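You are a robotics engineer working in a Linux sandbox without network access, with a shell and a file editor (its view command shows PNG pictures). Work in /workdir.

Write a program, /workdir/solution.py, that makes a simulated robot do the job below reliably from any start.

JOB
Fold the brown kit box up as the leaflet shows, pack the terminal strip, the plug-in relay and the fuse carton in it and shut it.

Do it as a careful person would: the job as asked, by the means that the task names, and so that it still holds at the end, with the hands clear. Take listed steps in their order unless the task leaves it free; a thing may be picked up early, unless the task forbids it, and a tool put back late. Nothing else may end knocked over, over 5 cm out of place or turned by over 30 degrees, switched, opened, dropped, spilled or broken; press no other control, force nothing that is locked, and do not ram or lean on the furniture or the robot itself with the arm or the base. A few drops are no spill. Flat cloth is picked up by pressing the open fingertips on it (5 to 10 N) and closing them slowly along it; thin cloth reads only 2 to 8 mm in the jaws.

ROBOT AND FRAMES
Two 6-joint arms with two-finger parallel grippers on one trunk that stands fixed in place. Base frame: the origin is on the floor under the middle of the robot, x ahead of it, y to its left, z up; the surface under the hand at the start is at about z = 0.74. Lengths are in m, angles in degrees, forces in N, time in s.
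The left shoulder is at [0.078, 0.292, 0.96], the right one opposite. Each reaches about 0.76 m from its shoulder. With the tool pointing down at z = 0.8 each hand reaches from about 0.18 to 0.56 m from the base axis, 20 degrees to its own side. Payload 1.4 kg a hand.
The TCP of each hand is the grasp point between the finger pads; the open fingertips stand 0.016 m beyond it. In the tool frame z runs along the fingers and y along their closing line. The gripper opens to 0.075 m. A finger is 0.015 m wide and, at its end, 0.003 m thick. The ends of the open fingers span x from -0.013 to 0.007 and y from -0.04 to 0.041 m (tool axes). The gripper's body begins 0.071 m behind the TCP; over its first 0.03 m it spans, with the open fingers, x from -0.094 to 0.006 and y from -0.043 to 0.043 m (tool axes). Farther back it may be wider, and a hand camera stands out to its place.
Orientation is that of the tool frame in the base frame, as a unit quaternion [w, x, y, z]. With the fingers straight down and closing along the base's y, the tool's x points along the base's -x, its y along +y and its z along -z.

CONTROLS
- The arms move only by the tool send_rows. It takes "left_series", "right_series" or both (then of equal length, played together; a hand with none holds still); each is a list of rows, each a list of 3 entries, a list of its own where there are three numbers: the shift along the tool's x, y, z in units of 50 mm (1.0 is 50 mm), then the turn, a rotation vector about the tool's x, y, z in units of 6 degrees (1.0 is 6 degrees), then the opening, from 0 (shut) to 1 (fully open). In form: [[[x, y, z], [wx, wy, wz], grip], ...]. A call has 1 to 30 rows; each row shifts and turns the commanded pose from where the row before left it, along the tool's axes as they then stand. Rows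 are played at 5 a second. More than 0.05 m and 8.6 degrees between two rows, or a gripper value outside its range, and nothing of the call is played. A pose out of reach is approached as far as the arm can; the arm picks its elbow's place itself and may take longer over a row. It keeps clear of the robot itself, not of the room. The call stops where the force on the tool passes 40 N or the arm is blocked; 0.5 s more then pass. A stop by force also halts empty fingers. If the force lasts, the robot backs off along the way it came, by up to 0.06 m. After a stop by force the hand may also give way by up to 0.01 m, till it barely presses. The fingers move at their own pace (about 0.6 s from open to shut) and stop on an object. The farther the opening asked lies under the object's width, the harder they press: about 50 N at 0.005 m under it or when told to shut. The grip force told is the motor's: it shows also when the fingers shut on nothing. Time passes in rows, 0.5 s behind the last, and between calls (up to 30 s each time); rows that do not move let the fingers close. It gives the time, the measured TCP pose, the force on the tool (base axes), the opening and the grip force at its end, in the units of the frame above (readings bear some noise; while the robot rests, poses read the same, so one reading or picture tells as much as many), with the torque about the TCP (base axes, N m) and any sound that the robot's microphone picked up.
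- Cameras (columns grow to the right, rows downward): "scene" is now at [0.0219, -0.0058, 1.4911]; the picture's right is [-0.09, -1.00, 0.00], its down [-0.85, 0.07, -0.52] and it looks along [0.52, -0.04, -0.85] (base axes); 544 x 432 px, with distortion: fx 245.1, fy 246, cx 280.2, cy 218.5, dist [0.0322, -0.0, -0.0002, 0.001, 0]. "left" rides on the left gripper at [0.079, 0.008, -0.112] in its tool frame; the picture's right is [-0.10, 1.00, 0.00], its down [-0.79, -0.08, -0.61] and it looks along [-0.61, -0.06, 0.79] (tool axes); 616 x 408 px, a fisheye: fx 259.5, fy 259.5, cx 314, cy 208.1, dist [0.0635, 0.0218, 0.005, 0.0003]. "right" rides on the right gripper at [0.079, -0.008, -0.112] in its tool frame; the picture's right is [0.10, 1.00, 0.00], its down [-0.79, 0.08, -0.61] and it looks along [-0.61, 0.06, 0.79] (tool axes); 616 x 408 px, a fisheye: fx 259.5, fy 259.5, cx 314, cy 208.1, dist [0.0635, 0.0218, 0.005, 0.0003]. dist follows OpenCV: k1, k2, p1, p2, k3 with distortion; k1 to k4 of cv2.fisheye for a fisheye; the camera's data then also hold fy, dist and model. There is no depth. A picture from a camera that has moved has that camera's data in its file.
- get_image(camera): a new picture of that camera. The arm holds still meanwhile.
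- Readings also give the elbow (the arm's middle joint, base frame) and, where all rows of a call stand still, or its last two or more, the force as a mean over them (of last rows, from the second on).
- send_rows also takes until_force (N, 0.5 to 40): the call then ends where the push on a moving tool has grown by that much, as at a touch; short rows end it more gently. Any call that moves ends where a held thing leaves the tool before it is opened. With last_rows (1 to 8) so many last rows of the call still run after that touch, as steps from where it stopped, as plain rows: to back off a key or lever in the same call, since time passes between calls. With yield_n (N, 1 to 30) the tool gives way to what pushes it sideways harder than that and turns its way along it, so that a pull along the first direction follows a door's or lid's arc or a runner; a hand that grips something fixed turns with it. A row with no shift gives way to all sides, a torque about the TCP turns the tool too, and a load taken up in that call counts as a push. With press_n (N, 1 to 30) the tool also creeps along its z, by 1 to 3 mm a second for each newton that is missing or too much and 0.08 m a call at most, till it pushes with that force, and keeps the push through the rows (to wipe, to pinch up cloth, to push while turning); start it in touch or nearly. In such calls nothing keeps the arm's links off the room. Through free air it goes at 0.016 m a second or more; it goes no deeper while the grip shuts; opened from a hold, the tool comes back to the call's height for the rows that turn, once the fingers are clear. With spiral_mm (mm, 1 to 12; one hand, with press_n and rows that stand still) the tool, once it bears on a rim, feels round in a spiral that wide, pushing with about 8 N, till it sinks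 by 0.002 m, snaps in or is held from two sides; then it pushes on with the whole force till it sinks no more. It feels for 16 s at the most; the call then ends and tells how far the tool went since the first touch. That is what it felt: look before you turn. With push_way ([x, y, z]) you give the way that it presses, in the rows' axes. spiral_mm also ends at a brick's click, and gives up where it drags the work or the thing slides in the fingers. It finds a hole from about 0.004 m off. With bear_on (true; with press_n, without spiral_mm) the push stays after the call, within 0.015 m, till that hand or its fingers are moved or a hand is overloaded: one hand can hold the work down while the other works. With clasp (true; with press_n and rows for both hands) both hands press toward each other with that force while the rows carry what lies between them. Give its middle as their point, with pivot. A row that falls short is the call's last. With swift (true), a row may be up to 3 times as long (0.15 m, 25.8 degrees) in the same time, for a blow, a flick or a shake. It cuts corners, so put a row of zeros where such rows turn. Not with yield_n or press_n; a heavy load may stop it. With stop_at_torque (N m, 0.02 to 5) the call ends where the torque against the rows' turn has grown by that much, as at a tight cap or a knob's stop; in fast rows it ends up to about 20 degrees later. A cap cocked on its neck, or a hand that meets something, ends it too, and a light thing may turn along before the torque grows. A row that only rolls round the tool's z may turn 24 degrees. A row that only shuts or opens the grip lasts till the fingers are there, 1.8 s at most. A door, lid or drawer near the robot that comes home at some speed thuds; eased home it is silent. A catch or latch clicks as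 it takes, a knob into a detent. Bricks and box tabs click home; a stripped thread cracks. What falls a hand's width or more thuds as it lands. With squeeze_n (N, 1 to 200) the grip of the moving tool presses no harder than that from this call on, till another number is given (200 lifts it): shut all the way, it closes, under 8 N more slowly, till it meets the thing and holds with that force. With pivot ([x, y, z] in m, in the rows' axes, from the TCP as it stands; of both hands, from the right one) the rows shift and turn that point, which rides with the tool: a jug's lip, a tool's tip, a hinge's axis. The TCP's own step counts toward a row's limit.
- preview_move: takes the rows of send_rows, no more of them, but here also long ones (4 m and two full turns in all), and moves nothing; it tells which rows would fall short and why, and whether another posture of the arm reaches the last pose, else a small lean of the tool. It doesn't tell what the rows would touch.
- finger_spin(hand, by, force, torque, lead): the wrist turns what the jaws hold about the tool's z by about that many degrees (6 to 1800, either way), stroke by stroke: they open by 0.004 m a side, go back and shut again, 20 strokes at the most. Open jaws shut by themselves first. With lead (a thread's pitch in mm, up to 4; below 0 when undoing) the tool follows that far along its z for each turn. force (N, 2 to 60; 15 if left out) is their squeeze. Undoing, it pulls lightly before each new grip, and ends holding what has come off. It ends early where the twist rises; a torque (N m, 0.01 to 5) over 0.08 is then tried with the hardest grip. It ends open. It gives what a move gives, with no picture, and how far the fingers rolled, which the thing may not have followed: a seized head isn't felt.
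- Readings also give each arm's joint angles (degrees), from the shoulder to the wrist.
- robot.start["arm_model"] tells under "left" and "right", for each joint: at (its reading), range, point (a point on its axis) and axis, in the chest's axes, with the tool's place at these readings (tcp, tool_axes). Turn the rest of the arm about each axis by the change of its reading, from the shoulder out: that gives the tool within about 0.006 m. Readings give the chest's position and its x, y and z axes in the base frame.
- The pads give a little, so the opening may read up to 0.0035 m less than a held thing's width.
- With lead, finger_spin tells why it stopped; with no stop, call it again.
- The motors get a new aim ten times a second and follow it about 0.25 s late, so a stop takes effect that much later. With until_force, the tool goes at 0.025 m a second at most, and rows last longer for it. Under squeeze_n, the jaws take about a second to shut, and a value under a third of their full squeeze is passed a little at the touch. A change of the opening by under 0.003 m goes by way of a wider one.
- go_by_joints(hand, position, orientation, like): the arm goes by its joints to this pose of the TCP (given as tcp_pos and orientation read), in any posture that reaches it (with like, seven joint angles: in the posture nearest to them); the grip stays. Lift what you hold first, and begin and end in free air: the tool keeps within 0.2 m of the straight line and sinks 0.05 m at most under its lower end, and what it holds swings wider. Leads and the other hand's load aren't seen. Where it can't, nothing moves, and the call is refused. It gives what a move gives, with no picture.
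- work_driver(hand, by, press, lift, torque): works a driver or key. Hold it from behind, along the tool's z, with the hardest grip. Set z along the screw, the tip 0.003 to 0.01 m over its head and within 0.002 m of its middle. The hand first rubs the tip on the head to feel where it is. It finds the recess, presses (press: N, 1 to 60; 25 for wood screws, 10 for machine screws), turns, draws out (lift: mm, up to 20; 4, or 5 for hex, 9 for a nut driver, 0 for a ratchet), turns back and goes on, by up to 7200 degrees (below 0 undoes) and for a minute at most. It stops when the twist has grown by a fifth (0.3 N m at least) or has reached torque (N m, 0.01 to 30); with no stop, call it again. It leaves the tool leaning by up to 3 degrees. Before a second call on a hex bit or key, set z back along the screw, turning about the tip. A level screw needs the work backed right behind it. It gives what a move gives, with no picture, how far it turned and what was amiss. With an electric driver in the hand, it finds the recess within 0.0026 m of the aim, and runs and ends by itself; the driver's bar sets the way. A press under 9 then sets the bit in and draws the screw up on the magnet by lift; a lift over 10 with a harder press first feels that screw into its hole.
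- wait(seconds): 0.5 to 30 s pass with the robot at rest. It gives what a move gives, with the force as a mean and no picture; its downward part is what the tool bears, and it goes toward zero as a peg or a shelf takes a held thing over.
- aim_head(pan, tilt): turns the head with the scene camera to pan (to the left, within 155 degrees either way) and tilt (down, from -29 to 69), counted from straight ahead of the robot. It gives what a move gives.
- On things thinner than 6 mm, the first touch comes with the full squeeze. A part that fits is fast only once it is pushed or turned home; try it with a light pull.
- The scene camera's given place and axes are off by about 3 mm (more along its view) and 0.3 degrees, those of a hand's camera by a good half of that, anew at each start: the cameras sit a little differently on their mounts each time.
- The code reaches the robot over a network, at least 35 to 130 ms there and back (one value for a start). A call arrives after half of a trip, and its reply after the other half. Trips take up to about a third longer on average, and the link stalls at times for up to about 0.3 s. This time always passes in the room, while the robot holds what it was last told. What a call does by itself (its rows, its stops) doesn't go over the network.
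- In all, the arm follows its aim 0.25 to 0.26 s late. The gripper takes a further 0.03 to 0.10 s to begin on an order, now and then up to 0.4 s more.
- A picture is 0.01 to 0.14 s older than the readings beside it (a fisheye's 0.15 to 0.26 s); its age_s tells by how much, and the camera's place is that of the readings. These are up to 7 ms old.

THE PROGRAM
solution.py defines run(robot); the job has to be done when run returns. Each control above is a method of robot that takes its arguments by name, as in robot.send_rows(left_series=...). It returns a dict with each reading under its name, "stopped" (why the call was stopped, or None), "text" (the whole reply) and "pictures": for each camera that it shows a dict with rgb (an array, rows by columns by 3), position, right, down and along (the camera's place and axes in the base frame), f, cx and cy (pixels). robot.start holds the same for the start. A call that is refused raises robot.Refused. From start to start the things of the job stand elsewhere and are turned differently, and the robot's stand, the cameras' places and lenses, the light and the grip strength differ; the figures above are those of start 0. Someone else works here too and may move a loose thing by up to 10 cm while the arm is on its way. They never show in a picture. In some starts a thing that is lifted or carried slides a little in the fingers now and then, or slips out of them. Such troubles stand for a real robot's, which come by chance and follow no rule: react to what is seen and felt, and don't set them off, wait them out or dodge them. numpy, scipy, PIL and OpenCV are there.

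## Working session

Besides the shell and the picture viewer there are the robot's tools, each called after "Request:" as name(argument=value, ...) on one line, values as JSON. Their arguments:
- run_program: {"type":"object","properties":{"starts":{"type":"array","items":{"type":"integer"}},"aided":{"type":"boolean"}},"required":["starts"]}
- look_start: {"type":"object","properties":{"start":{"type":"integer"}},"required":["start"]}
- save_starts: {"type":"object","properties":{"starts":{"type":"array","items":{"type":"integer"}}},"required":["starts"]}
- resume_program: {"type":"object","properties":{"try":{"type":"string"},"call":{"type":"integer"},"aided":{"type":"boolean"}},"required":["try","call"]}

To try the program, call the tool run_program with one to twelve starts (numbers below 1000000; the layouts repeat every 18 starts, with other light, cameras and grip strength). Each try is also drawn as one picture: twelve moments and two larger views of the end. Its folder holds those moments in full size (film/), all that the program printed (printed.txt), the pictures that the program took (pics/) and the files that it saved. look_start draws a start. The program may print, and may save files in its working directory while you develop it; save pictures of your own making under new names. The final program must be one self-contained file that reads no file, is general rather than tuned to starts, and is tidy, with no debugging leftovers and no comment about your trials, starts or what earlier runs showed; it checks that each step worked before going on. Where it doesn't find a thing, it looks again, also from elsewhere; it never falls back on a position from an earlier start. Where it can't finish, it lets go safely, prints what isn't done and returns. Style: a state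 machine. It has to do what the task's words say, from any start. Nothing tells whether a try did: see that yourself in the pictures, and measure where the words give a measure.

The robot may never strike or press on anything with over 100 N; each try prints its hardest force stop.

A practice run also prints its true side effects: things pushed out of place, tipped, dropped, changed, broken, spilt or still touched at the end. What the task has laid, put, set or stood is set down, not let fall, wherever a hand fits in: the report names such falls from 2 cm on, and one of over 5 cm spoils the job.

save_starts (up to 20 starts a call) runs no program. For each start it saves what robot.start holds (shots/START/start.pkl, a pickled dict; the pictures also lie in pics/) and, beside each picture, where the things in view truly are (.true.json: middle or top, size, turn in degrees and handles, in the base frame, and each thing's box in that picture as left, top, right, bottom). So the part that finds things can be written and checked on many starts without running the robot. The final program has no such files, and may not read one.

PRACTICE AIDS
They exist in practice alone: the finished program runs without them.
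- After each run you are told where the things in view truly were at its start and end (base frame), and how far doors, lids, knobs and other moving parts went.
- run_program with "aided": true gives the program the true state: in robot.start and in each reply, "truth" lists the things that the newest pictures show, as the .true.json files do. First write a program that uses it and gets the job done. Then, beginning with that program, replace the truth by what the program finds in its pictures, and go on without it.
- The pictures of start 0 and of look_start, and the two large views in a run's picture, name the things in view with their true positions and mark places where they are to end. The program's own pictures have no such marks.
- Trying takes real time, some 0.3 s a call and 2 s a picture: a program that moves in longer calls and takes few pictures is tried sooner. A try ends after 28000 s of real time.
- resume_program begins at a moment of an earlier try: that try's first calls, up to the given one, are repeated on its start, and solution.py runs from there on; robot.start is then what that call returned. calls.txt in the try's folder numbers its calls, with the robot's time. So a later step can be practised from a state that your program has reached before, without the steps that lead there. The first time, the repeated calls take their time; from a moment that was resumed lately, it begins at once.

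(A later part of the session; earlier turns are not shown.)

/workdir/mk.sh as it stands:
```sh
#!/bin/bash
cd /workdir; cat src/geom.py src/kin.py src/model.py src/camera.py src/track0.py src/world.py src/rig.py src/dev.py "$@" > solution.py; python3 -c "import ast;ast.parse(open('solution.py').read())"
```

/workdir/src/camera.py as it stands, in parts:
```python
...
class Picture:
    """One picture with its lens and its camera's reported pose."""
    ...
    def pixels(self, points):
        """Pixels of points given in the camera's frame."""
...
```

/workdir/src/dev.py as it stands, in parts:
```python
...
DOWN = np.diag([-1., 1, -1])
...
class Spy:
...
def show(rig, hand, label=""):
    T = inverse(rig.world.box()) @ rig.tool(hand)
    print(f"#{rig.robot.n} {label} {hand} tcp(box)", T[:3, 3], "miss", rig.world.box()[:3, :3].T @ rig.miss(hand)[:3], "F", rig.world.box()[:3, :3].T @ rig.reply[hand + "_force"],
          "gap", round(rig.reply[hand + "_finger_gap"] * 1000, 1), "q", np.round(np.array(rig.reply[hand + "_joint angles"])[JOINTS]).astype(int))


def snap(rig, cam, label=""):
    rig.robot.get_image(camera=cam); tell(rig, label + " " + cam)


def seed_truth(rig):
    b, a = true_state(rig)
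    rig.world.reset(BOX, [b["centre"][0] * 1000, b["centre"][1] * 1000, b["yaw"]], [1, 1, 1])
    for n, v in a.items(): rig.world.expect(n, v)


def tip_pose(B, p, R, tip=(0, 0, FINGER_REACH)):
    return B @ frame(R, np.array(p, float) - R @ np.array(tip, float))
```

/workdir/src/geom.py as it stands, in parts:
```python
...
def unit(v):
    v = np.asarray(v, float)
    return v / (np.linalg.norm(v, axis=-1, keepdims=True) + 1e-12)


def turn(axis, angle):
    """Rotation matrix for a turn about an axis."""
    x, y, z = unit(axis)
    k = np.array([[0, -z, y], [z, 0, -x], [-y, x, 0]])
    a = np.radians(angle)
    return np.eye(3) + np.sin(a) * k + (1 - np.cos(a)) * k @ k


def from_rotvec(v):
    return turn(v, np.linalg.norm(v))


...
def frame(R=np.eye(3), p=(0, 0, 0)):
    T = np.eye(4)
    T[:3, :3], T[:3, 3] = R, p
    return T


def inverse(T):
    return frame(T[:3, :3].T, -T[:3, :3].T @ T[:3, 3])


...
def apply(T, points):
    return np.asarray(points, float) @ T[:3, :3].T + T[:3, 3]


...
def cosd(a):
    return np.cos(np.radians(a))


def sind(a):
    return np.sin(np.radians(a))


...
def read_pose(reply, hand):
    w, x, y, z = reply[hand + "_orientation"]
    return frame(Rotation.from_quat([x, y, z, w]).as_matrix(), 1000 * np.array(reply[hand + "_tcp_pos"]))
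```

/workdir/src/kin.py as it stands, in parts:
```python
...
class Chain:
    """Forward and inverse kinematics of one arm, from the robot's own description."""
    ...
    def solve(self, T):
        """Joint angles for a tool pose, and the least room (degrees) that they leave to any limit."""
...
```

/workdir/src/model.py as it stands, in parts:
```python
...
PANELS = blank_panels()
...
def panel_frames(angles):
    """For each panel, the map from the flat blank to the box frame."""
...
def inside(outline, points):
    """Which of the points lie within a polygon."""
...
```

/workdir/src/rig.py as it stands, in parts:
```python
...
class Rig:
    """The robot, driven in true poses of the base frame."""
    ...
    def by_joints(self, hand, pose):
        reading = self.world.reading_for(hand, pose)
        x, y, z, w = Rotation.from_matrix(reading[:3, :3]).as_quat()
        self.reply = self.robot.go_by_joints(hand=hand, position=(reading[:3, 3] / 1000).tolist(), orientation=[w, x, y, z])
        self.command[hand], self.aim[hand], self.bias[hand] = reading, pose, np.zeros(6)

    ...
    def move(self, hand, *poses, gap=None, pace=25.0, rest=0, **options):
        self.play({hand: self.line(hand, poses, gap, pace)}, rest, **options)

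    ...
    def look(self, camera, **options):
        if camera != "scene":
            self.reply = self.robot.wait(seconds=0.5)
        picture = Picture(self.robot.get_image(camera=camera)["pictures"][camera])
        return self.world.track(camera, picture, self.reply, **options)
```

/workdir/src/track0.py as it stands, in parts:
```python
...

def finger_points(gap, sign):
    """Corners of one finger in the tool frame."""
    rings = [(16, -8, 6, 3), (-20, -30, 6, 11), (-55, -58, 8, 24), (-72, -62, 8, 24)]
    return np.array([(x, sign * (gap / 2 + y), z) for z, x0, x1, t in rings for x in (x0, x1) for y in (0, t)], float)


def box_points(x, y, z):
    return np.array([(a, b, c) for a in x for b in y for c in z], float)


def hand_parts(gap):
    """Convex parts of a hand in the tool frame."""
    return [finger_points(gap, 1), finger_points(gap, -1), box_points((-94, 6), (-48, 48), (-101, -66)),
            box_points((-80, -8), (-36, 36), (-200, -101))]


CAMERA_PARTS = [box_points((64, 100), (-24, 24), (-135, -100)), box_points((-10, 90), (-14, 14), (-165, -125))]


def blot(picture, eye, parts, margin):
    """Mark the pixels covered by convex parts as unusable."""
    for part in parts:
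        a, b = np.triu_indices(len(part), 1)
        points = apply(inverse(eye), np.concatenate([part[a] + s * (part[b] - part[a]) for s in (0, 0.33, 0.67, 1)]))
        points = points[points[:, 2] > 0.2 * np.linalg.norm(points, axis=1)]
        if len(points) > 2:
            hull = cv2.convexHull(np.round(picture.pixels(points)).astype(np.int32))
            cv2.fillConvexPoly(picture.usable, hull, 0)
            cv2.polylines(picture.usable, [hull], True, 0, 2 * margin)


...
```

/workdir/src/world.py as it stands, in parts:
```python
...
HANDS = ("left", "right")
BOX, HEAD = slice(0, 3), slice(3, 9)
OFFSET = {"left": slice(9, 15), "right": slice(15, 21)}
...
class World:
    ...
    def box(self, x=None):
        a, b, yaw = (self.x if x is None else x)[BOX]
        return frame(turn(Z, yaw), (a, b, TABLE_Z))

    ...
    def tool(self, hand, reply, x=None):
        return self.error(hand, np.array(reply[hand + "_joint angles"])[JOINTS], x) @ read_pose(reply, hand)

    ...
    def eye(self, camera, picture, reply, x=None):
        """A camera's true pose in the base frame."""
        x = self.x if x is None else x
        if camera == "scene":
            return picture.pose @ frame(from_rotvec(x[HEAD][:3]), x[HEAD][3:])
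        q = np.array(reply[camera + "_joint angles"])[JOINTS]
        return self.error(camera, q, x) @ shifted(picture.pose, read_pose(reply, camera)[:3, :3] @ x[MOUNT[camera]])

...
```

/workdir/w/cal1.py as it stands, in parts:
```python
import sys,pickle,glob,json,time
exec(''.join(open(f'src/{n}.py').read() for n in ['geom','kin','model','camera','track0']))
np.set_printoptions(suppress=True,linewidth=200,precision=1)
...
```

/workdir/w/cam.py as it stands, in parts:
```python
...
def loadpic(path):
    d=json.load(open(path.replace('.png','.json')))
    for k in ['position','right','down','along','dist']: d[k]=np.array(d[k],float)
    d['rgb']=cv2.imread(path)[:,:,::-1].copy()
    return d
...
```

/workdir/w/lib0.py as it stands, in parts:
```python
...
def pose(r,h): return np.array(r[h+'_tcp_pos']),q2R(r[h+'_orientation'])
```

View /workdir/w/m.png

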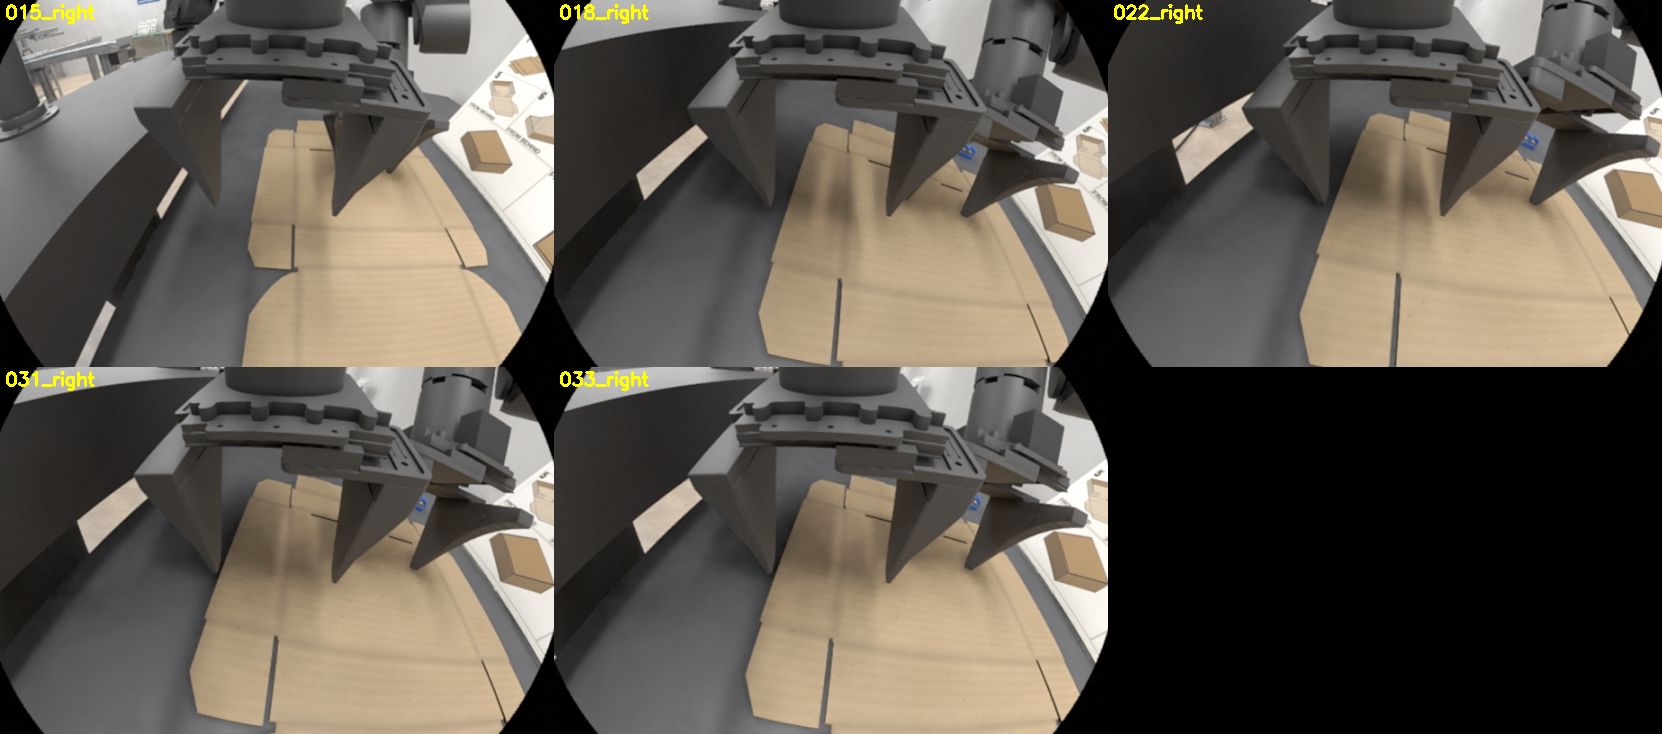

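```bash
cd /workdir; cat > ex/e2.py <<'E'
def run(robot):
    rig=Rig(Spy(robot)); w=rig.world; seed_truth(rig)
    rig.by_joints('left',frame(DOWN,(300,400,950))); rig.by_joints('right',frame(DOWN,(300,-350,950)))
    print(rig.look('scene'), w.x[BOX])
    B=w.box()
    D=turn(Z,180)@DOWN
    RL=turn(X,25)@turn(Z,-90)@D
    rig.move('left',tip_pose(B,(0,-20,90),RL)); print(rig.look('left',reaches=(24,16,12,8,5,3,3)),w.x[OFFSET['left']])
    rig.move('left',tip_pose(B,(0,-20,60),turn(X,15)@D)); print(rig.look('left'),w.x[OFFSET['left']])
    rig.move('left',frame(DOWN,(300,200,1000)))
    rig.robot.aim_head(pan=0,tilt=12)
    out=[]
    R0=np.array([[0,0,-1],[1,0,0],[0,-1,0.]]).T
    for gap,rolls in ((75,(0,90,-90,-45)),(0,(-90,0,90))):
        for roll in rolls:
            R=R0@turn(Z,roll)
            T=frame(R,np.array([290,10,1400])-R@[-44,0,-70])
            print(w.chains['left'].solve(T))
            if not out: rig.by_joints('left',T)
            rig.move('left',T,gap=gap,rest=4); show(rig,'left')
            out.append((rig.tool('left'),gap,rig.robot.get_image(camera='scene')['pictures']['scene'],rig.reply['left_joint angles'],w.x.copy()))
    pickle.dump(out,open('log.pkl','wb'))
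E
./mk.sh ex/e2.py
cat > w/pr.sh <<'E'
#!/bin/bash
cat $(ls -d /workdir/runs/* | sort -V | tail -1)/printed.txt
E
chmod +x w/pr.sh
```

```text
(no output)
```

Request:
run_program(starts=[1], aided=true)

```text
start 1: the program ran to its end; ended at 37 s after 26 calls; force stops 0; side effects: none; picture: runs/006_start1/film.png
truly, at the start (base frame, m): brown kit box middle [0.376, 0.073, 0.741], turned -179.0 degrees; terminal strip middle [0.473, 0.29, 0.75], turned 171.0 degrees; brown kit box inside top [0.376, 0.071, 0.743], turned -179.0 degrees; plug-in relay middle [0.428, 0.355, 0.75], turned -50.0 degrees; fuse carton middle [0.4, -0.413, 0.75], turned -79.0 degrees; brown kit box right back ear middle [0.263, -0.035, 0.741], turned to 0.0 degrees (shut 90.0, open 0.0); brown kit box right lid wing middle [0.275, -0.139, 0.741], turned to 0.0 degrees (shut 90.0, open 0.0); brown kit box back wall middle [0.378, -0.033, 0.741], turned to -0.0 degrees (shut 90.0, open 0.0); brown kit box lid middle [0.38, -0.134, 0.741], turned to 0.0 degrees (shut 90.0, open 0.0); brown kit box right side middle [0.26, 0.07, 0.741], turned to 0.0 degrees (shut 90.0, open 0.0); brown kit box lid flap middle [0.382, -0.23, 0.741], turned to 0.0 degrees (shut 90.0, open 0.0); brown kit box left lid wing middle [0.486, -0.134, 0.741], turned to 0.0 degrees (shut 90.0, open 0.0); brown kit box left back ear middle [0.493, -0.03, 0.741], turned to 0.0 degrees (shut 90.0, open 0.0); brown kit box right front ear middle [0.258, 0.178, 0.741], turned to -0.0 degrees (shut 90.0, open 0.0); brown kit box left side middle [0.491, 0.075, 0.741], turned to 0.0 degrees (shut 90.0, open 0.0); brown kit box front wall middle [0.373, 0.178, 0.741], turned to -0.0 degrees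 (shut 90.0, open 0.0)
truly, at the end (base frame, m): brown kit box middle [0.376, 0.073, 0.741], turned -179.0 degrees; terminal strip middle [0.473, 0.29, 0.75], turned 171.0 degrees; brown kit box inside top [0.376, 0.071, 0.743], turned -179.0 degrees; plug-in relay middle [0.428, 0.355, 0.75], turned -50.0 degrees; fuse carton middle [0.4, -0.413, 0.75], turned -79.0 degrees; brown kit box lid flap middle [0.382, -0.23, 0.741], turned to 0.0 degrees (shut 90.0, open 0.0); brown kit box right lid wing middle [0.275, -0.139, 0.741], turned to 0.0 degrees (shut 90.0, open 0.0); brown kit box lid middle [0.38, -0.134, 0.741], turned to 0.0 degrees (shut 90.0, open 0.0); brown kit box left lid wing middle [0.486, -0.134, 0.741], turned to 0.0 degrees (shut 90.0, open 0.0); brown kit box right back ear middle [0.263, -0.035, 0.741], turned to 0.0 degrees (shut 90.0, open 0.0); brown kit box back wall middle [0.378, -0.033, 0.741], turned to -0.0 degrees (shut 90.0, open 0.0); brown kit box left back ear middle [0.493, -0.03, 0.741], turned to 0.0 degrees (shut 90.0, open 0.0)
truly, parts that move: brown kit box right back ear turns from 90 (shut) to 0 (open) degrees: 0 at the start, 0 to 0 on the way, 0 at the end; brown kit box right lid wing turns from 90 (shut) to 0 (open) degrees: 0 at the start, 0 to 0 on the way, 0 at the end; brown kit box back wall turns from 90 (shut) to 0 (open) degrees: -0 at the start, -0 to -0 on the way, -0 at the end; brown kit box lid turns from 90 (shut) to 0 (open) degrees: 0 at the start, 0 to 0 on the way, 0 at the end; brown kit box right side turns from 90 (shut) to 0 (open) degrees: 0 at the start, 0 to 0 on the way, 0 at the end; brown kit box lid flap turns from 90 (shut) to 0 (open) degrees: 0 at the start, 0 to 0 on the way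, 0 at the end; brown kit box left lid wing turns from 90 (shut) to 0 (open) degrees: 0 at the start, 0 to 0 on the way, 0 at the end; brown kit box left back ear turns from 90 (shut) to 0 (open) degrees: 0 at the start, 0 to 0 on the way, 0 at the end
(np.float64(1.0), 287) [ 375.9   73.1 -178.6]
(np.float64(1.0), 167) [-0.1  0.5 -0.6  1.7  2.3 -1.6]
(np.float64(0.9952153110047847), 209) [ 0.   0.6 -1.   1.9  2.2 -1.6]
(array([40.1,  6. , 53.1, 30.9, 40.1, -0. ]), np.float64(29.32929076976329))
#13  left tcp(box) [ 84.6 132.8 613.2] miss [ 4.4 -1.9  2.8] F [ 0.6 -0.9 -1.7] gap 75.0 q [40  6 54 29 38  2]
(array([ 40.1,   6. ,  53. ,  31. ,  40.1, -90. ]), np.float64(28.000000000114596))
#15  left tcp(box) [ 45.2 133.1 657.9] miss [-0.2 -1.   2.1] F [ 0.9 -0.  -0.7] gap 75.0 q [ 40   6  54  30  38 -88]
(array([40.1,  6. , 53.1, 30.9, 40.1, 90. ]), np.float64(28.000000000114596))
   !! call 17 left hand out of reach, approached as far as the arm can row 9 (row 9: the arm is stretched; short by 0.003 m and 8.0 degrees)
#17  left tcp(box) [ 75.1 130.2 660.1] miss [57.8 -0.4 -0.1] F [-0.6  0.1  0.2] gap 75.0 q [ 41  21  17  50  39 -28]
(array([40.1,  6. , 53.1, 30.9, 40.1, 45. ]), np.float64(29.355251768166674))
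#19  left tcp(box) [ 54.7 130.4 685.7] miss [ 65.3  -0.3 -56.9] F [ 0.4 -0.7 -0.5] gap 75.0 q [ 41  22  15  51  39 -73]
(array([40.1,  6. , 53.1, 30.9, 40.1, 90. ]), np.float64(28.000000000114596))
#21  left tcp(box) [ 74.6 129.8 659.8] miss [58.3 -0.1  0.2] F [-0.4  0.2  0.2] gap 0.0 q [ 41  22  14  52  39 -29]
(array([40.1,  6. , 53.1, 30.9, 40.1, -0. ]), np.float64(29.32929076976329))
#23  left tcp(box) [ 60.5 129.6 721.8] miss [  28.4    1.2 -105.8] F [ 0.9 -0.  -0.6] gap 0.0 q [  41   20   18   49   39 -117]
(array([ 40.1,   6. ,  53. ,  31. ,  40.1, -90. ]), np.float64(28.000000000114596))
   !! call 25 left hand out of reach, approached as far as the arm can row 1 (row 1: joint 6 at its end (1 is at the shoulder); short by 0.005 m and 7.0 degrees)
#25  left tcp(box) [ 55.3 134.8 714. ] miss [-10.4  -2.8 -54. ] F [-0.8  1.6  0.8] gap 0.0 q [  41   19   22   47   39 -117]
```

```bash
cd /workdir; cat > w/hand.py <<'E'
import sys,pickle,glob,json,time
exec(''.join(open(f'src/{n}.py').read() for n in ['geom','kin','model','camera','track0']))
out=pickle.load(open(glob.glob('runs/006*/log.pkl')[0],'rb'))
tiles=[]
for T,gap,d,q,x in out:
    p=Picture(d);eye=p.pose@frame(from_rotvec(x[3:6]),x[6:9]);E=inverse(T)@eye
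    ax=np.argmax(abs(E[:2,3]-[-44,0]));o=1-ax
    # plane through the hand's middle, facing the camera
    a=np.arange(-130,130,.7)+(-10 if o==0 else 0);z=np.arange(-260,30,.7);A,Zz=np.meshgrid(a,z)
    P=np.zeros(A.shape+(3,));P[...,o]=A;P[...,2]=Zz;P[...,ax]=-30 if ax==0 else 0
    uv=p.pixels(apply(inverse(E),P)).astype(np.float32)
    im=cv2.remap(d['rgb'],uv[...,0],uv[...,1],cv2.INTER_CUBIC)[:,:,::-1];im=(255*(im/255.)**.6).astype(np.uint8).copy()
    for part in hand_parts(gap)+CAMERA_PARTS:
        e=E[:3,3];t=(P[0,0,ax]-e[ax])/(part[:,ax]-e[ax]);Q=e+t[:,None]*(part-e)
        h=cv2.convexHull(np.c_[(Q[:,o]-a[0])/.7,(Q[:,2]+260)/.7].astype(np.int32));cv2.polylines(im,[h],True,(0,0,255),1)
    for v in range(-100,101,50): cv2.putText(im,str(v),(int((v-a[0])/.7)-8,410),0,.35,(255,0,0));cv2.circle(im,(int((v-a[0])/.7),398),2,(255,0,0),-1)
    for v in range(-250,1,50): cv2.putText(im,str(v),(6,int((v+260)/.7)+4),0,.35,(255,0,0));cv2.circle(im,(2,int((v+260)/.7)),2,(255,0,0),-1)
    cv2.putText(im,'xy'[o]+str(E[:3,3].round()),(40,15),0,.5,(0,100,0))
    tiles.append(im)
tiles.append(tiles[0]*0)
cv2.imwrite('w/m.png',np.vstack([np.hstack(tiles[:4]),np.hstack(tiles[4:8])]))
E
python3 w/hand.py
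```

```text
(no output)
```

View /workdir/w/m.png

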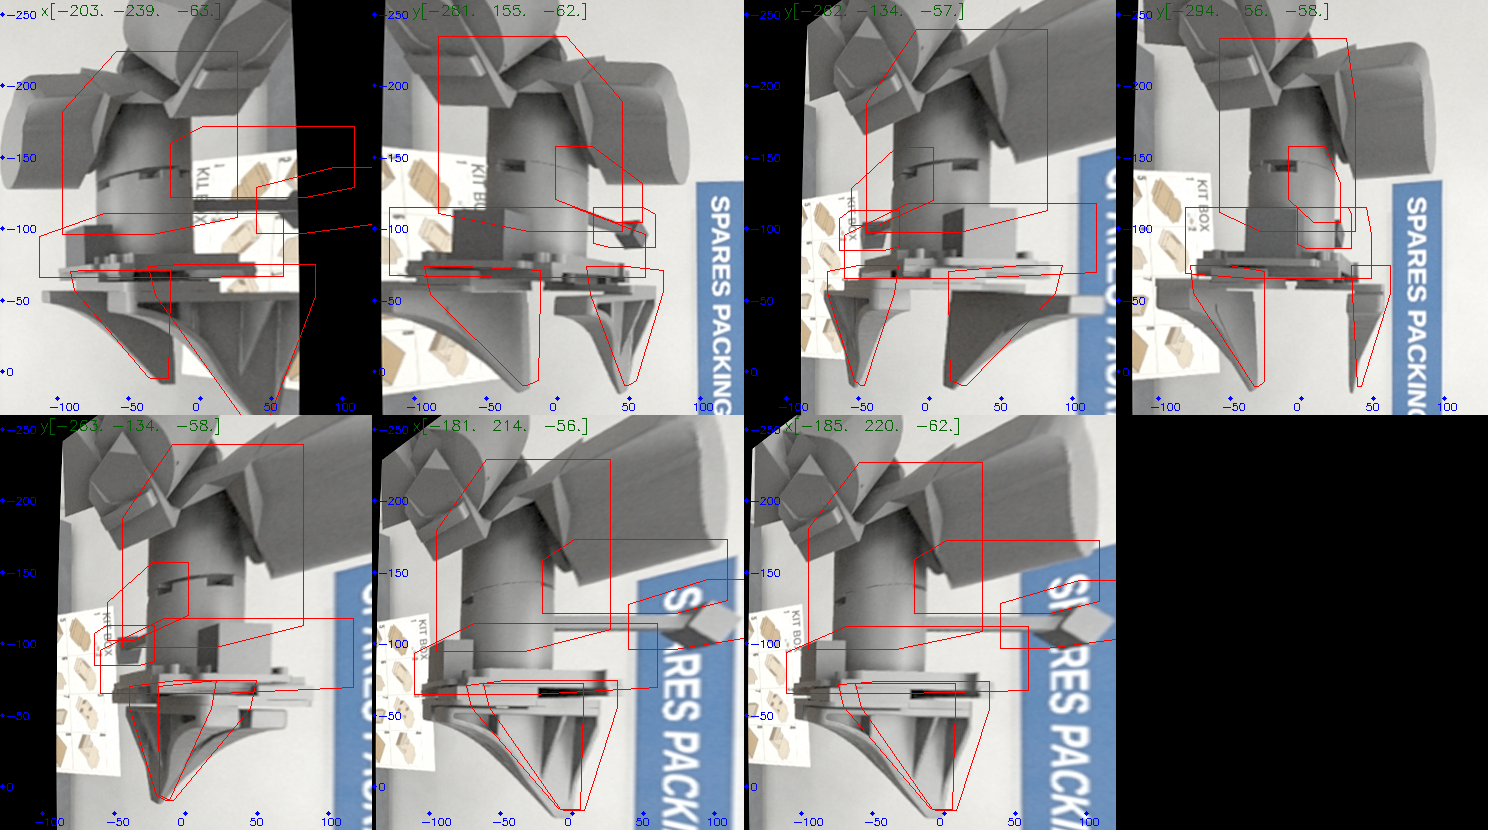

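```bash
cd /workdir; python3 - <<'E'
s=open('/workdir/src/track0.py').read()
a=s.index('def finger_points');b=s.index('def blot(')
s=s[:a]+'''def box_points(x, y, z):
    return np.array([(a, b, c) for a in x for b in y for c in z], float)


def hand_parts(gap):
    """Convex parts of a hand in the tool frame."""
    # Cross-sections of a finger: z, x of its back edge, thickness there and at its front edge.
    rings = [(16, -7, 3, 3), (-10, -29, 5, 9), (-32, -53, 6, 17), (-52, -92, 8, 27), (-64, -92, 8, 27)]
    parts = [box_points((-94, 6), (-46, 46), (-84, -64)), box_points((-90, -14), (-30, 30), (-200, -84))]
    for sign in (1, -1):
        corners = np.array([[(x, sign * (gap / 2 + y), z) for x, y in ((x0, 0), (x0, t0), (6, 0), (6, t1))] for z, x0, t0, t1 in rings])
        parts += [corners[i:i + 2].reshape(-1, 3) for i in range(len(rings) - 1)]
    return parts


CAMERA_PARTS = [box_points((66, 104), (-24, 24), (-136, -98)), box_points((-14, 70), (-14, 14), (-120, -106))]


'''+s[b:]
open('/workdir/src/track0.py','w').write(s)
E
cat >> w/hand.py <<'E'
sys.path.insert(0,'w')
from cam import loadpic
t2=[]
for f,gap,h in (('016_left',75,1),('039_left',0,1),('027_right',75,-1)):
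    d=loadpic(f'runs/003_start2/pics/{f}.png');p=Picture(d)
    s=pickle.load(open('shots/2/start.pkl','rb'));hh=f[4:];C=inverse(read_pose(s,hh))@Picture(s['pictures'][hh]).pose
    blot(p,C,hand_parts(gap),1);im=d['rgb'][:,:,::-1].copy()
    c,_=cv2.findContours(p.usable,cv2.RETR_LIST,cv2.CHAIN_APPROX_NONE);cv2.drawContours(im,c,-1,(0,0,255),1)
    t2.append(cv2.resize(im,(496,329)))
A=np.vstack([np.hstack(tiles[:4]),np.hstack(tiles[4:8])]);B=np.hstack(t2)
cv2.imwrite('w/m.png',np.vstack([A,B[:,:A.shape[1]]]))
E
python3 w/hand.py
```

```text
(no output)
```

View /workdir/w/m.png

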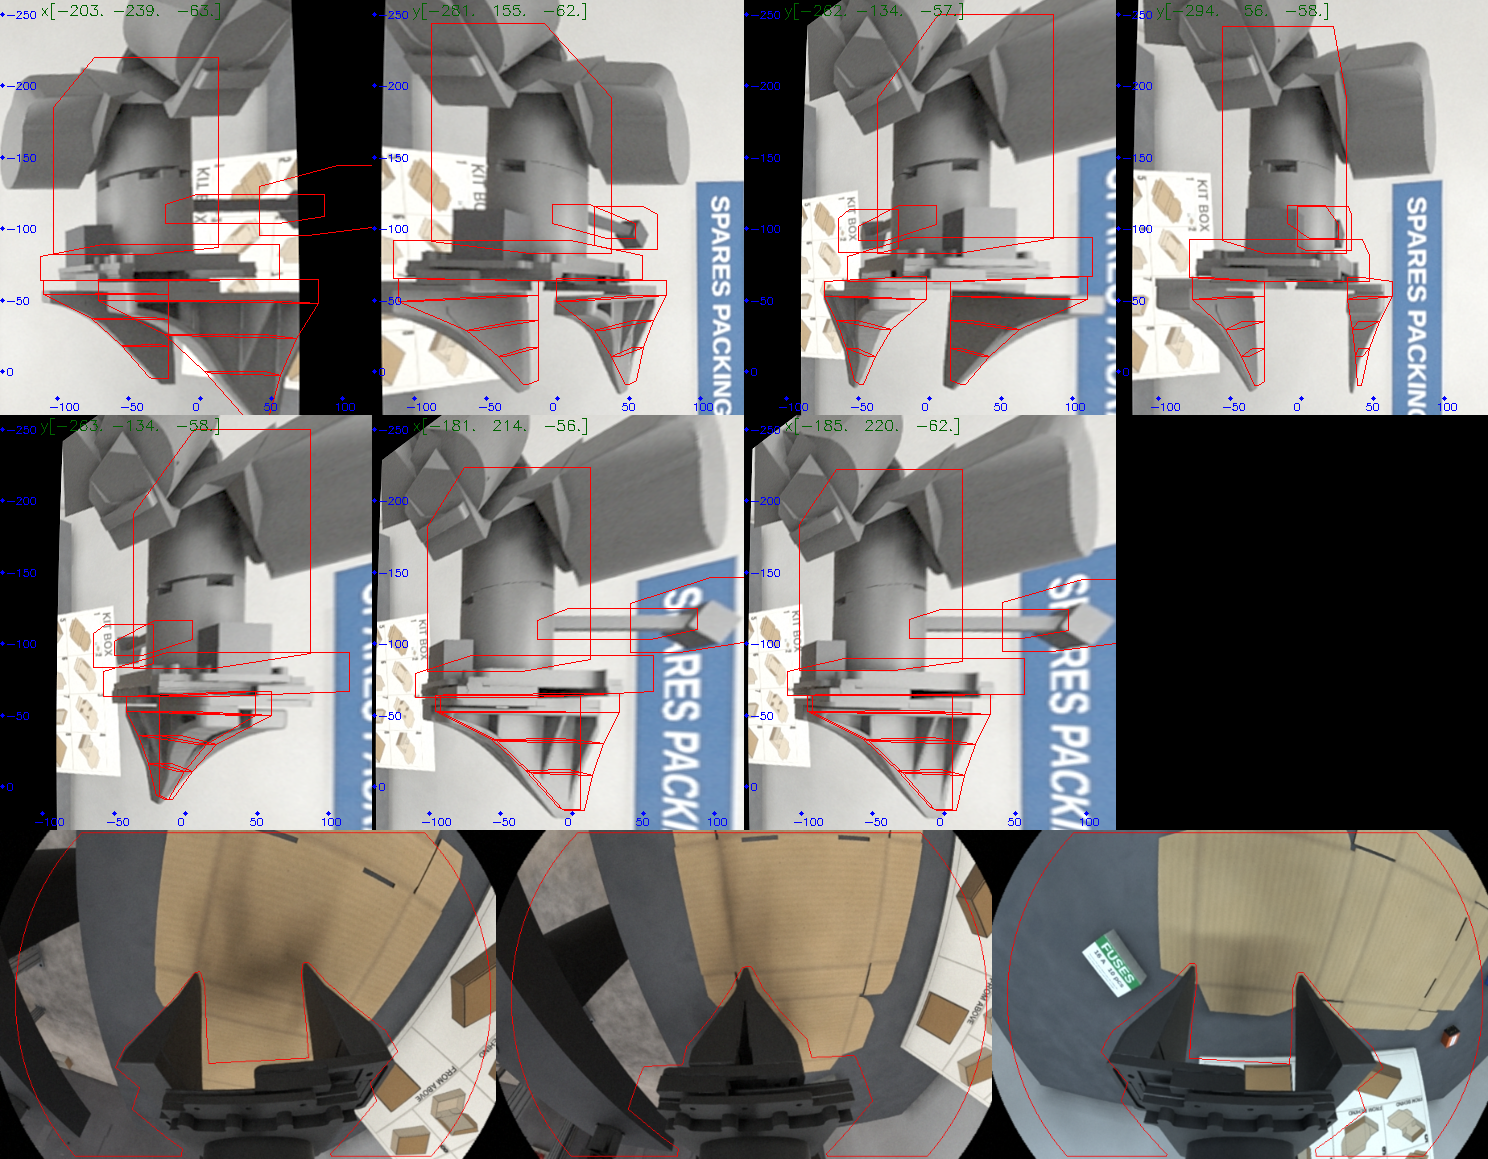

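```bash
cd /workdir; cat > w/tools.py <<'E'
import sys,pickle,glob,json,time
exec(''.join(open(f'/workdir/src/{n}.py').read() for n in ['geom','kin','model','camera','track0','world','rig','dev']))
from scipy.spatial import ConvexHull,cKDTree
S0=pickle.load(open('/workdir/shots/1/start.pkl','rb'))
CH={h:Chain(S0,h) for h in HANDS}
def cloud(parts,step=6):
    out=[]
    for P in parts:
        H=ConvexHull(P)
        for a,b,c in P[H.simplices]:
            n=int(max(np.linalg.norm(a-b),np.linalg.norm(a-c))/step)+1
            i,j=np.indices((n+1,n+1));k=i+j<=n
            out.append(a+np.outer(i[k]/n,b-a)+np.outer(j[k]/n,c-a))
    P=np.vstack(out);_,k=np.unique(np.round(P/(step*.6)),axis=0,return_index=True);return np.vstack([P[k]]+list(parts))
_c={}
CAM2=[box_points((72,102),(-20,20),(-134,-102)),box_points((-14,75),(-12,12),(-119,-107))]
def handcloud(gap):
    g=round(gap)
    if g not in _c:
        parts=hand_parts(g);a=np.linspace(0,2*np.pi,12,endpoint=False)
        parts[1]=np.array([(-44+30*np.cos(t),30*np.sin(t),z) for t in a for z in (-84,-200)])
        _c[g]=cloud(parts+CAM2+[box_points((-94,-66),(-25,25),(-106,-84))])
    return _c[g]
def between(TL,gl,TR,gr):
    return cKDTree(apply(TL,handcloud(gl))).query(apply(TR,handcloud(gr)))[0].min()
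def panel_gaps(T,gap,angles,skip=0):
    P0=handcloud(gap);P=apply(T,P0[P0[:,2]<16.5-skip]);F=panel_frames(angles);out={}
    for n in PANELS:
        Q=apply(inverse(F[n]),P);o=np.array(PANELS[n][3],float);a=o;b=np.roll(o,-1,0)
        t=np.clip(np.einsum('pek,ek->pe',Q[:,None,:2]-a,b-a)/np.sum((b-a)**2,1),0,1)
        d=np.linalg.norm(Q[:,None,:2]-a-t[...,None]*(b-a),axis=2).min(1);d[inside(o,Q)]=0
        out[n]=np.hypot(d,np.maximum(abs(Q[:,2]-1.4)-1.4,0)).min()
    return out
def draw(scenes,file='/workdir/w/m.png',views=((90,0),(0,0),(0,90),(35,30)),size=380,scale=1.0,centre=(0,0,70)):
    rows=[]
    for angles,hands,label in scenes:
        F=panel_frames(angles);polys=[]
        for n in PANELS:
            o=np.array(PANELS[n][3],float);polys.append((apply(F[n],np.c_[o,np.full(len(o),1.4)]),(120,175,215)))
        for (T,gap),col in zip(hands,[(200,120,90),(90,160,90)]):
            for P in hand_parts(gap)+CAM2:
                P=apply(T,P)
                for s in ConvexHull(P).simplices: polys.append((P[s],col))
        row=[]
        for az,el in views:
            d=np.array([cosd(az)*cosd(el),sind(az)*cosd(el),sind(el)]);r=np.array([-sind(az),cosd(az),0]);u=np.cross(d,r)
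            im=np.full((size,size,3),255,np.uint8)
            for P,col in sorted(polys,key=lambda t:t[0].mean(0)@d):
                Q=P-centre;uv=(np.c_[size/2+Q@r*scale,size/2-Q@u*scale]*16).astype(np.int32)
                nn=unit(np.cross(P[1]-P[0],P[-1]-P[0]));sh=.6+.4*abs(nn@unit([.3,.5,.8]))
                cv2.fillPoly(im,[uv],[c*sh for c in col],cv2.LINE_AA,4)
                if col[0]==120: cv2.polylines(im,[uv],True,(0,0,100),1,cv2.LINE_AA,4)
            cv2.putText(im,f'{label} {az},{el}',(3,14),0,.45,(0,0,0));row.append(im)
        rows.append(np.hstack(row))
    cv2.imwrite(file,np.vstack(rows))
D=turn(Z,180)@DOWN
I4=np.eye(4)
E
cat > w/t3.py <<'E'
exec(open('w/tools.py').read())
B=frame(turn(Z,-178.75),(376,73,740))
TL=tip_pose(I4,(0,-45,3),turn(X,35)@turn(Z,-90)@D)
RR=turn(Y,15)@turn(X,-25)@turn(Z,90)@D; tip=(-1,np.sign((RR@Y)[0])*37.5,16)
for a in (0,45,90,120):
    TR=tip_pose(I4,(91.4+48*cosd(a),30,48*sind(a)),RR,tip)
    print(between(TL,0,TR,75),CH['left'].solve(B@TL),CH['right'].solve(B@TR))
draw([({('side',1):120},[(TL,0),(TR,75)],'')])
E
python3 w/t3.py
cat > ex/e1.py <<'E'
def run(robot):
    rig=Rig(Spy(robot)); w=rig.world; seed_truth(rig)
    rig.by_joints('left',frame(DOWN,(300,400,950))); rig.by_joints('right',frame(DOWN,(300,-350,950)))
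    print(rig.look('scene'), w.x[BOX])
    B=w.box()
    D=turn(Z,180)@DOWN
    RL=turn(X,33)@turn(Z,-90)@D
    rig.move('left',tip_pose(B,(0,-45,90),RL),gap=0); print(rig.look('left',reaches=(24,16,12,8,5,3,3)),w.x[OFFSET['left']])
    rig.move('left',tip_pose(B,(0,-45,20),RL))
    rig.move('left',tip_pose(B,(0,-45,-25),RL),pace=8); show(rig,'left')
    RR=turn(X,-25)@turn(Z,90)@D
    sgn=np.sign((RR@Y)[0]); tip=(-1,sgn*37.5,16)
    rig.move('right',tip_pose(B,(120,120,90),RR,tip)); print(rig.look('right',reaches=(24,16,12,8,5,3,3)),w.x[OFFSET['right']])
    RR=turn(Y,15)@RR
    rig.move('right',tip_pose(B,(150,30,25),RR,tip)); print(rig.look('right'),w.x[OFFSET['right']]); show(rig,'right')
    B=w.box()
    rig.move('right',tip_pose(B,(150,30,-6),RR,tip),pace=5); show(rig,'right','down')
    rig.move('right',tip_pose(B,(122,30,-3),RR,tip),pace=4); show(rig,'right','in'); snap(rig,'right')
    for a in (10,20,30,45,60,75,90):
        rig.move('right',tip_pose(B,(91.4+48*cosd(a)-18*cosd(a),30,48*sind(a)*(1 if a<50 else .8)),RR,tip),pace=3); show(rig,'right',str(a)); snap(rig,'right')
    snap(rig,'scene')
    rig.move('right',tip_pose(B,(150,30,40),RR,tip),pace=8); snap(rig,'right');snap(rig,'left')
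E
./mk.sh ex/e1.py
```

```text
36.043170954827225 (array([ 19.9,  31.3, 123.6,  11. ,  57.7, -64.7]), np.float64(51.42556856006338)) (array([ 61. ,  29.9, 125.2,  -4.1,  89.4, -33.4]), np.float64(49.76673059779151))
22.747957996116217 (array([ 19.9,  31.3, 123.6,  11. ,  57.7, -64.7]), np.float64(51.42556856006338)) (array([ 59.1,  25.3, 121.8,   4.1,  88.5, -35.1]), np.float64(53.235468591776254))
17.14409427615522 (array([ 19.9,  31.3, 123.6,  11. ,  57.7, -64.7]), np.float64(51.42556856006338)) (array([ 54.6,  26.5, 115.6,   9.2,  86.3, -39. ]), np.float64(59.438906650890345))
12.225206796703484 (array([ 19.9,  31.3, 123.6,  11. ,  57.7, -64.7]), np.float64(51.42556856006338)) (array([ 51.8,  30. , 111.7,   9.8,  85. , -41.5]), np.float64(63.25531092107855))
```

Request:
run_program(starts=[1], aided=true)

```text
start 1: the program ran to its end; ended at 36 s after 35 calls; force stops 0; side effects: kit box is still touched; picture: runs/007_start1/film.png
truly, at the start (base frame, m): brown kit box middle [0.376, 0.073, 0.741], turned -179.0 degrees; terminal strip middle [0.473, 0.29, 0.75], turned 171.0 degrees; brown kit box inside top [0.376, 0.071, 0.743], turned -179.0 degrees; plug-in relay middle [0.428, 0.355, 0.75], turned -50.0 degrees; fuse carton middle [0.4, -0.413, 0.75], turned -79.0 degrees; brown kit box right back ear middle [0.263, -0.035, 0.741], turned to 0.0 degrees (shut 90.0, open 0.0); brown kit box right lid wing middle [0.275, -0.139, 0.741], turned to 0.0 degrees (shut 90.0, open 0.0); brown kit box back wall middle [0.378, -0.033, 0.741], turned to -0.0 degrees (shut 90.0, open 0.0); brown kit box lid middle [0.38, -0.134, 0.741], turned to 0.0 degrees (shut 90.0, open 0.0); brown kit box right side middle [0.26, 0.07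, 0.741], turned to 0.0 degrees (shut 90.0, open 0.0); brown kit box lid flap middle [0.382, -0.23, 0.741], turned to 0.0 degrees (shut 90.0, open 0.0); brown kit box left lid wing middle [0.486, -0.134, 0.741], turned to 0.0 degrees (shut 90.0, open 0.0); brown kit box left back ear middle [0.493, -0.03, 0.741], turned to 0.0 degrees (shut 90.0, open 0.0); brown kit box right front ear middle [0.258, 0.178, 0.741], turned to -0.0 degrees (shut 90.0, open 0.0); brown kit box left side middle [0.491, 0.075, 0.741], turned to 0.0 degrees (shut 90.0, open 0.0); brown kit box front wall middle [0.373, 0.178, 0.741], turned to -0.0 degrees (shut 90.0, open 0.0)
truly, at the end (base frame, m): brown kit box middle [0.382, 0.067, 0.741], turned -178.0 degrees; terminal strip middle [0.473, 0.29, 0.75], turned 171.0 degrees; brown kit box inside top [0.382, 0.065, 0.743], turned -178.0 degrees; plug-in relay middle [0.428, 0.355, 0.75], turned -50.0 degrees; brown kit box front wall middle [0.379, 0.172, 0.742], turned to 0.0 degrees (shut 90.0, open 0.0); brown kit box right side middle [0.266, 0.063, 0.741], turned to 0.0 degrees (shut 90.0, open 0.0); brown kit box wall top middle [0.378, 0.2, 0.742], turned to -0.0 degrees (shut 90.0, open 0.0); brown kit box right back ear middle [0.27, -0.042, 0.742], turned to 0.0 degrees (shut 90.0, open 0.0); brown kit box inner wall middle [0.377, 0.227, 0.742], turned to -0.0 degrees (shut 90.0, open 0.0); brown kit box left side middle [0.497, 0.07, 0.742], turned to 0.2 degrees (shut 90.0, open 0.0); brown kit box left front ear middle [0.494, 0.178, 0.742], turned to 0.0 degrees (shut 90.0, open 0.0); brown kit box right front ear middle [0.263, 0.171, 0.742], turned to 0.0 degrees (shut 90.0, open 0.0); brown kit box back wall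 middle [0.385, -0.039, 0.741], turned to 0.0 degrees (shut 90.0, open 0.0); brown kit box right lid wing middle [0.283, -0.146, 0.742], turned to 0.0 degrees (shut 90.0, open 0.0); brown kit box left back ear middle [0.501, -0.035, 0.742], turned to 0.0 degrees (shut 90.0, open 0.0); brown kit box lid middle [0.388, -0.139, 0.741], turned to -0.0 degrees (shut 90.0, open 0.0)
truly, parts that move: brown kit box right back ear turns from 90 (shut) to 0 (open) degrees: 0 at the start, 0 to 0 on the way, 0 at the end; brown kit box right lid wing turns from 90 (shut) to 0 (open) degrees: 0 at the start, 0 to 0 on the way, 0 at the end; brown kit box back wall turns from 90 (shut) to 0 (open) degrees: -0 at the start, -0 to -0 on the way, 0 at the end; brown kit box lid turns from 90 (shut) to 0 (open) degrees: 0 at the start, 0 to 0 on the way, -0 at the end; brown kit box right side turns from 90 (shut) to 0 (open) degrees: 0 at the start, 0 to 0.1 on the way, 0 at the end; brown kit box lid flap turns from 90 (shut) to 0 (open) degrees: 0 at the start, 0 to 0 on the way, 0 at the end; brown kit box left lid wing turns from 90 (shut) to 0 (open) degrees: 0 at the start, 0 to 0 on the way, 0 at the end; brown kit box left back ear turns from 90 (shut) to 0 (open) degrees: 0 at the start, 0 to 0 on the way, 0 at the end
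(np.float64(1.0), 287) [ 375.9   73.1 -178.6]
(np.float64(1.0), 183) [-0.2  0.7 -0.9  1.9  2.  -1.7]
#8  left tcp(box) [ -5.2 -53.1  16.7] miss [  4.8  -0.6 -28.3] F [ 5.2 -7.2 21.9] gap 0.0 q [ 20  31 124   9  56 -62]
(np.float64(1.0), 182) [-0.5  0.1 -0.1  1.7  0.1 -0.8]
(np.float64(1.0), 130) [-0.6  0.3 -0.1  1.8 -0.1 -1.2]
#14  right tcp(box) [118.1  40.7  48.3] miss [-1.1 -3.3 -0. ] F [0.3 1.  1.3] gap 75.0 q [ 63  24 126   0  90 -32]
#15 down right tcp(box) [116.6  35.4  27.9] miss [  0.8   2.3 -10.6] F [1.2 3.  8.4] gap 75.0 q [ 63  28 127  -6  90 -31]
#16 in right tcp(box) [111.1  36.7  24.9] miss [-21.7   0.9  -4.6] F [6.8 3.8 8.2] gap 75.0 q [ 61  29 124  -2  85 -32]
#17  right truth ([0.378, 0.07, 0.741], -179.0, 0) {}
#18 10 right tcp(box) [102.3  40.3  27. ] miss [-14.   -2.6   4.7] F [3.5 1.7 0.3] gap 75.0 q [ 60  29 123  -2  86 -34]
#19  right truth ([0.381, 0.068, 0.741], -178.0, 0) {}
#20 20 right tcp(box) [101.4  41.5  28.9] miss [-14.4  -3.8  10.9] F [ 2.2  0.2 -1.6] gap 75.0 q [ 60  29 123   0  86 -34]
#21  right truth ([0.382, 0.067, 0.741], -178.0, 0) {}
#22 30 right tcp(box) [90.7 39.5 40.3] miss [-5.9 -1.9  7. ] F [ 1.   0.6 -1. ] gap 75.0 q [ 59  28 122   0  88 -34]
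#23  right truth ([0.382, 0.067, 0.741], -178.0, 0) {}
#24 45 right tcp(box) [84.8 38.7 51.1] miss [-4.8 -1.1  6.2] F [ 0.9 -0.2 -1.7] gap 75.0 q [ 58  27 120   3  88 -35]
#25  right truth ([0.382, 0.067, 0.741], -178.0, 0) {}
#26 60 right tcp(box) [77.4 38.8 53.9] miss [-3.6 -1.1  2.6] F [ 0.6  0.3 -1.5] gap 75.0 q [ 58  27 120   3  88 -36]
#27  right truth ([0.382, 0.067, 0.741], -178.0, 0) {}
#28 75 right tcp(box) [69.5 38.2 59. ] miss [-2.9 -0.5  1.3] F [1.1 0.7 0.1] gap 75.0 q [ 57  27 118   4  87 -36]
#29  right truth ([0.382, 0.067, 0.741], -178.0, 0) {}
#30 90 right tcp(box) [61.  37.6 63.7] miss [-2.2  0.1 -2. ] F [0.9 1.  0.1] gap 75.0 q [ 56  27 117   5  87 -37]
#31  right truth ([0.382, 0.067, 0.741], -178.0, 0) {}
#32  scene truth ([0.382, 0.067, 0.741], -178.0, 0) {}
#34  right truth ([0.382, 0.067, 0.741], -178.0, 0) {}
#35  left truth ([0.382, 0.067, 0.741], -178.0, 0) {}
```

```bash
cd /workdir; python3 - <<'E'
import cv2,numpy as np,glob
fs=sorted(glob.glob('runs/007*/pics/*right.png'))[2:8]
print(fs)
t=[cv2.resize((255*(cv2.rotate(cv2.imread(f),cv2.ROTATE_180)[150:300,180:380]/255.)**.6).astype(np.uint8),None,fx=2.5,fy=2.5,interpolation=cv2.INTER_CUBIC) for f in fs]
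cv2.imwrite('w/m.png',np.vstack([np.hstack(t[:3]),np.hstack(t[3:])]))
E
```

```text
['runs/007_start1/pics/016_right.png', 'runs/007_start1/pics/020_right.png', 'runs/007_start1/pics/022_right.png', 'runs/007_start1/pics/025_right.png', 'runs/007_start1/pics/027_right.png', 'runs/007_start1/pics/029_right.png']
```

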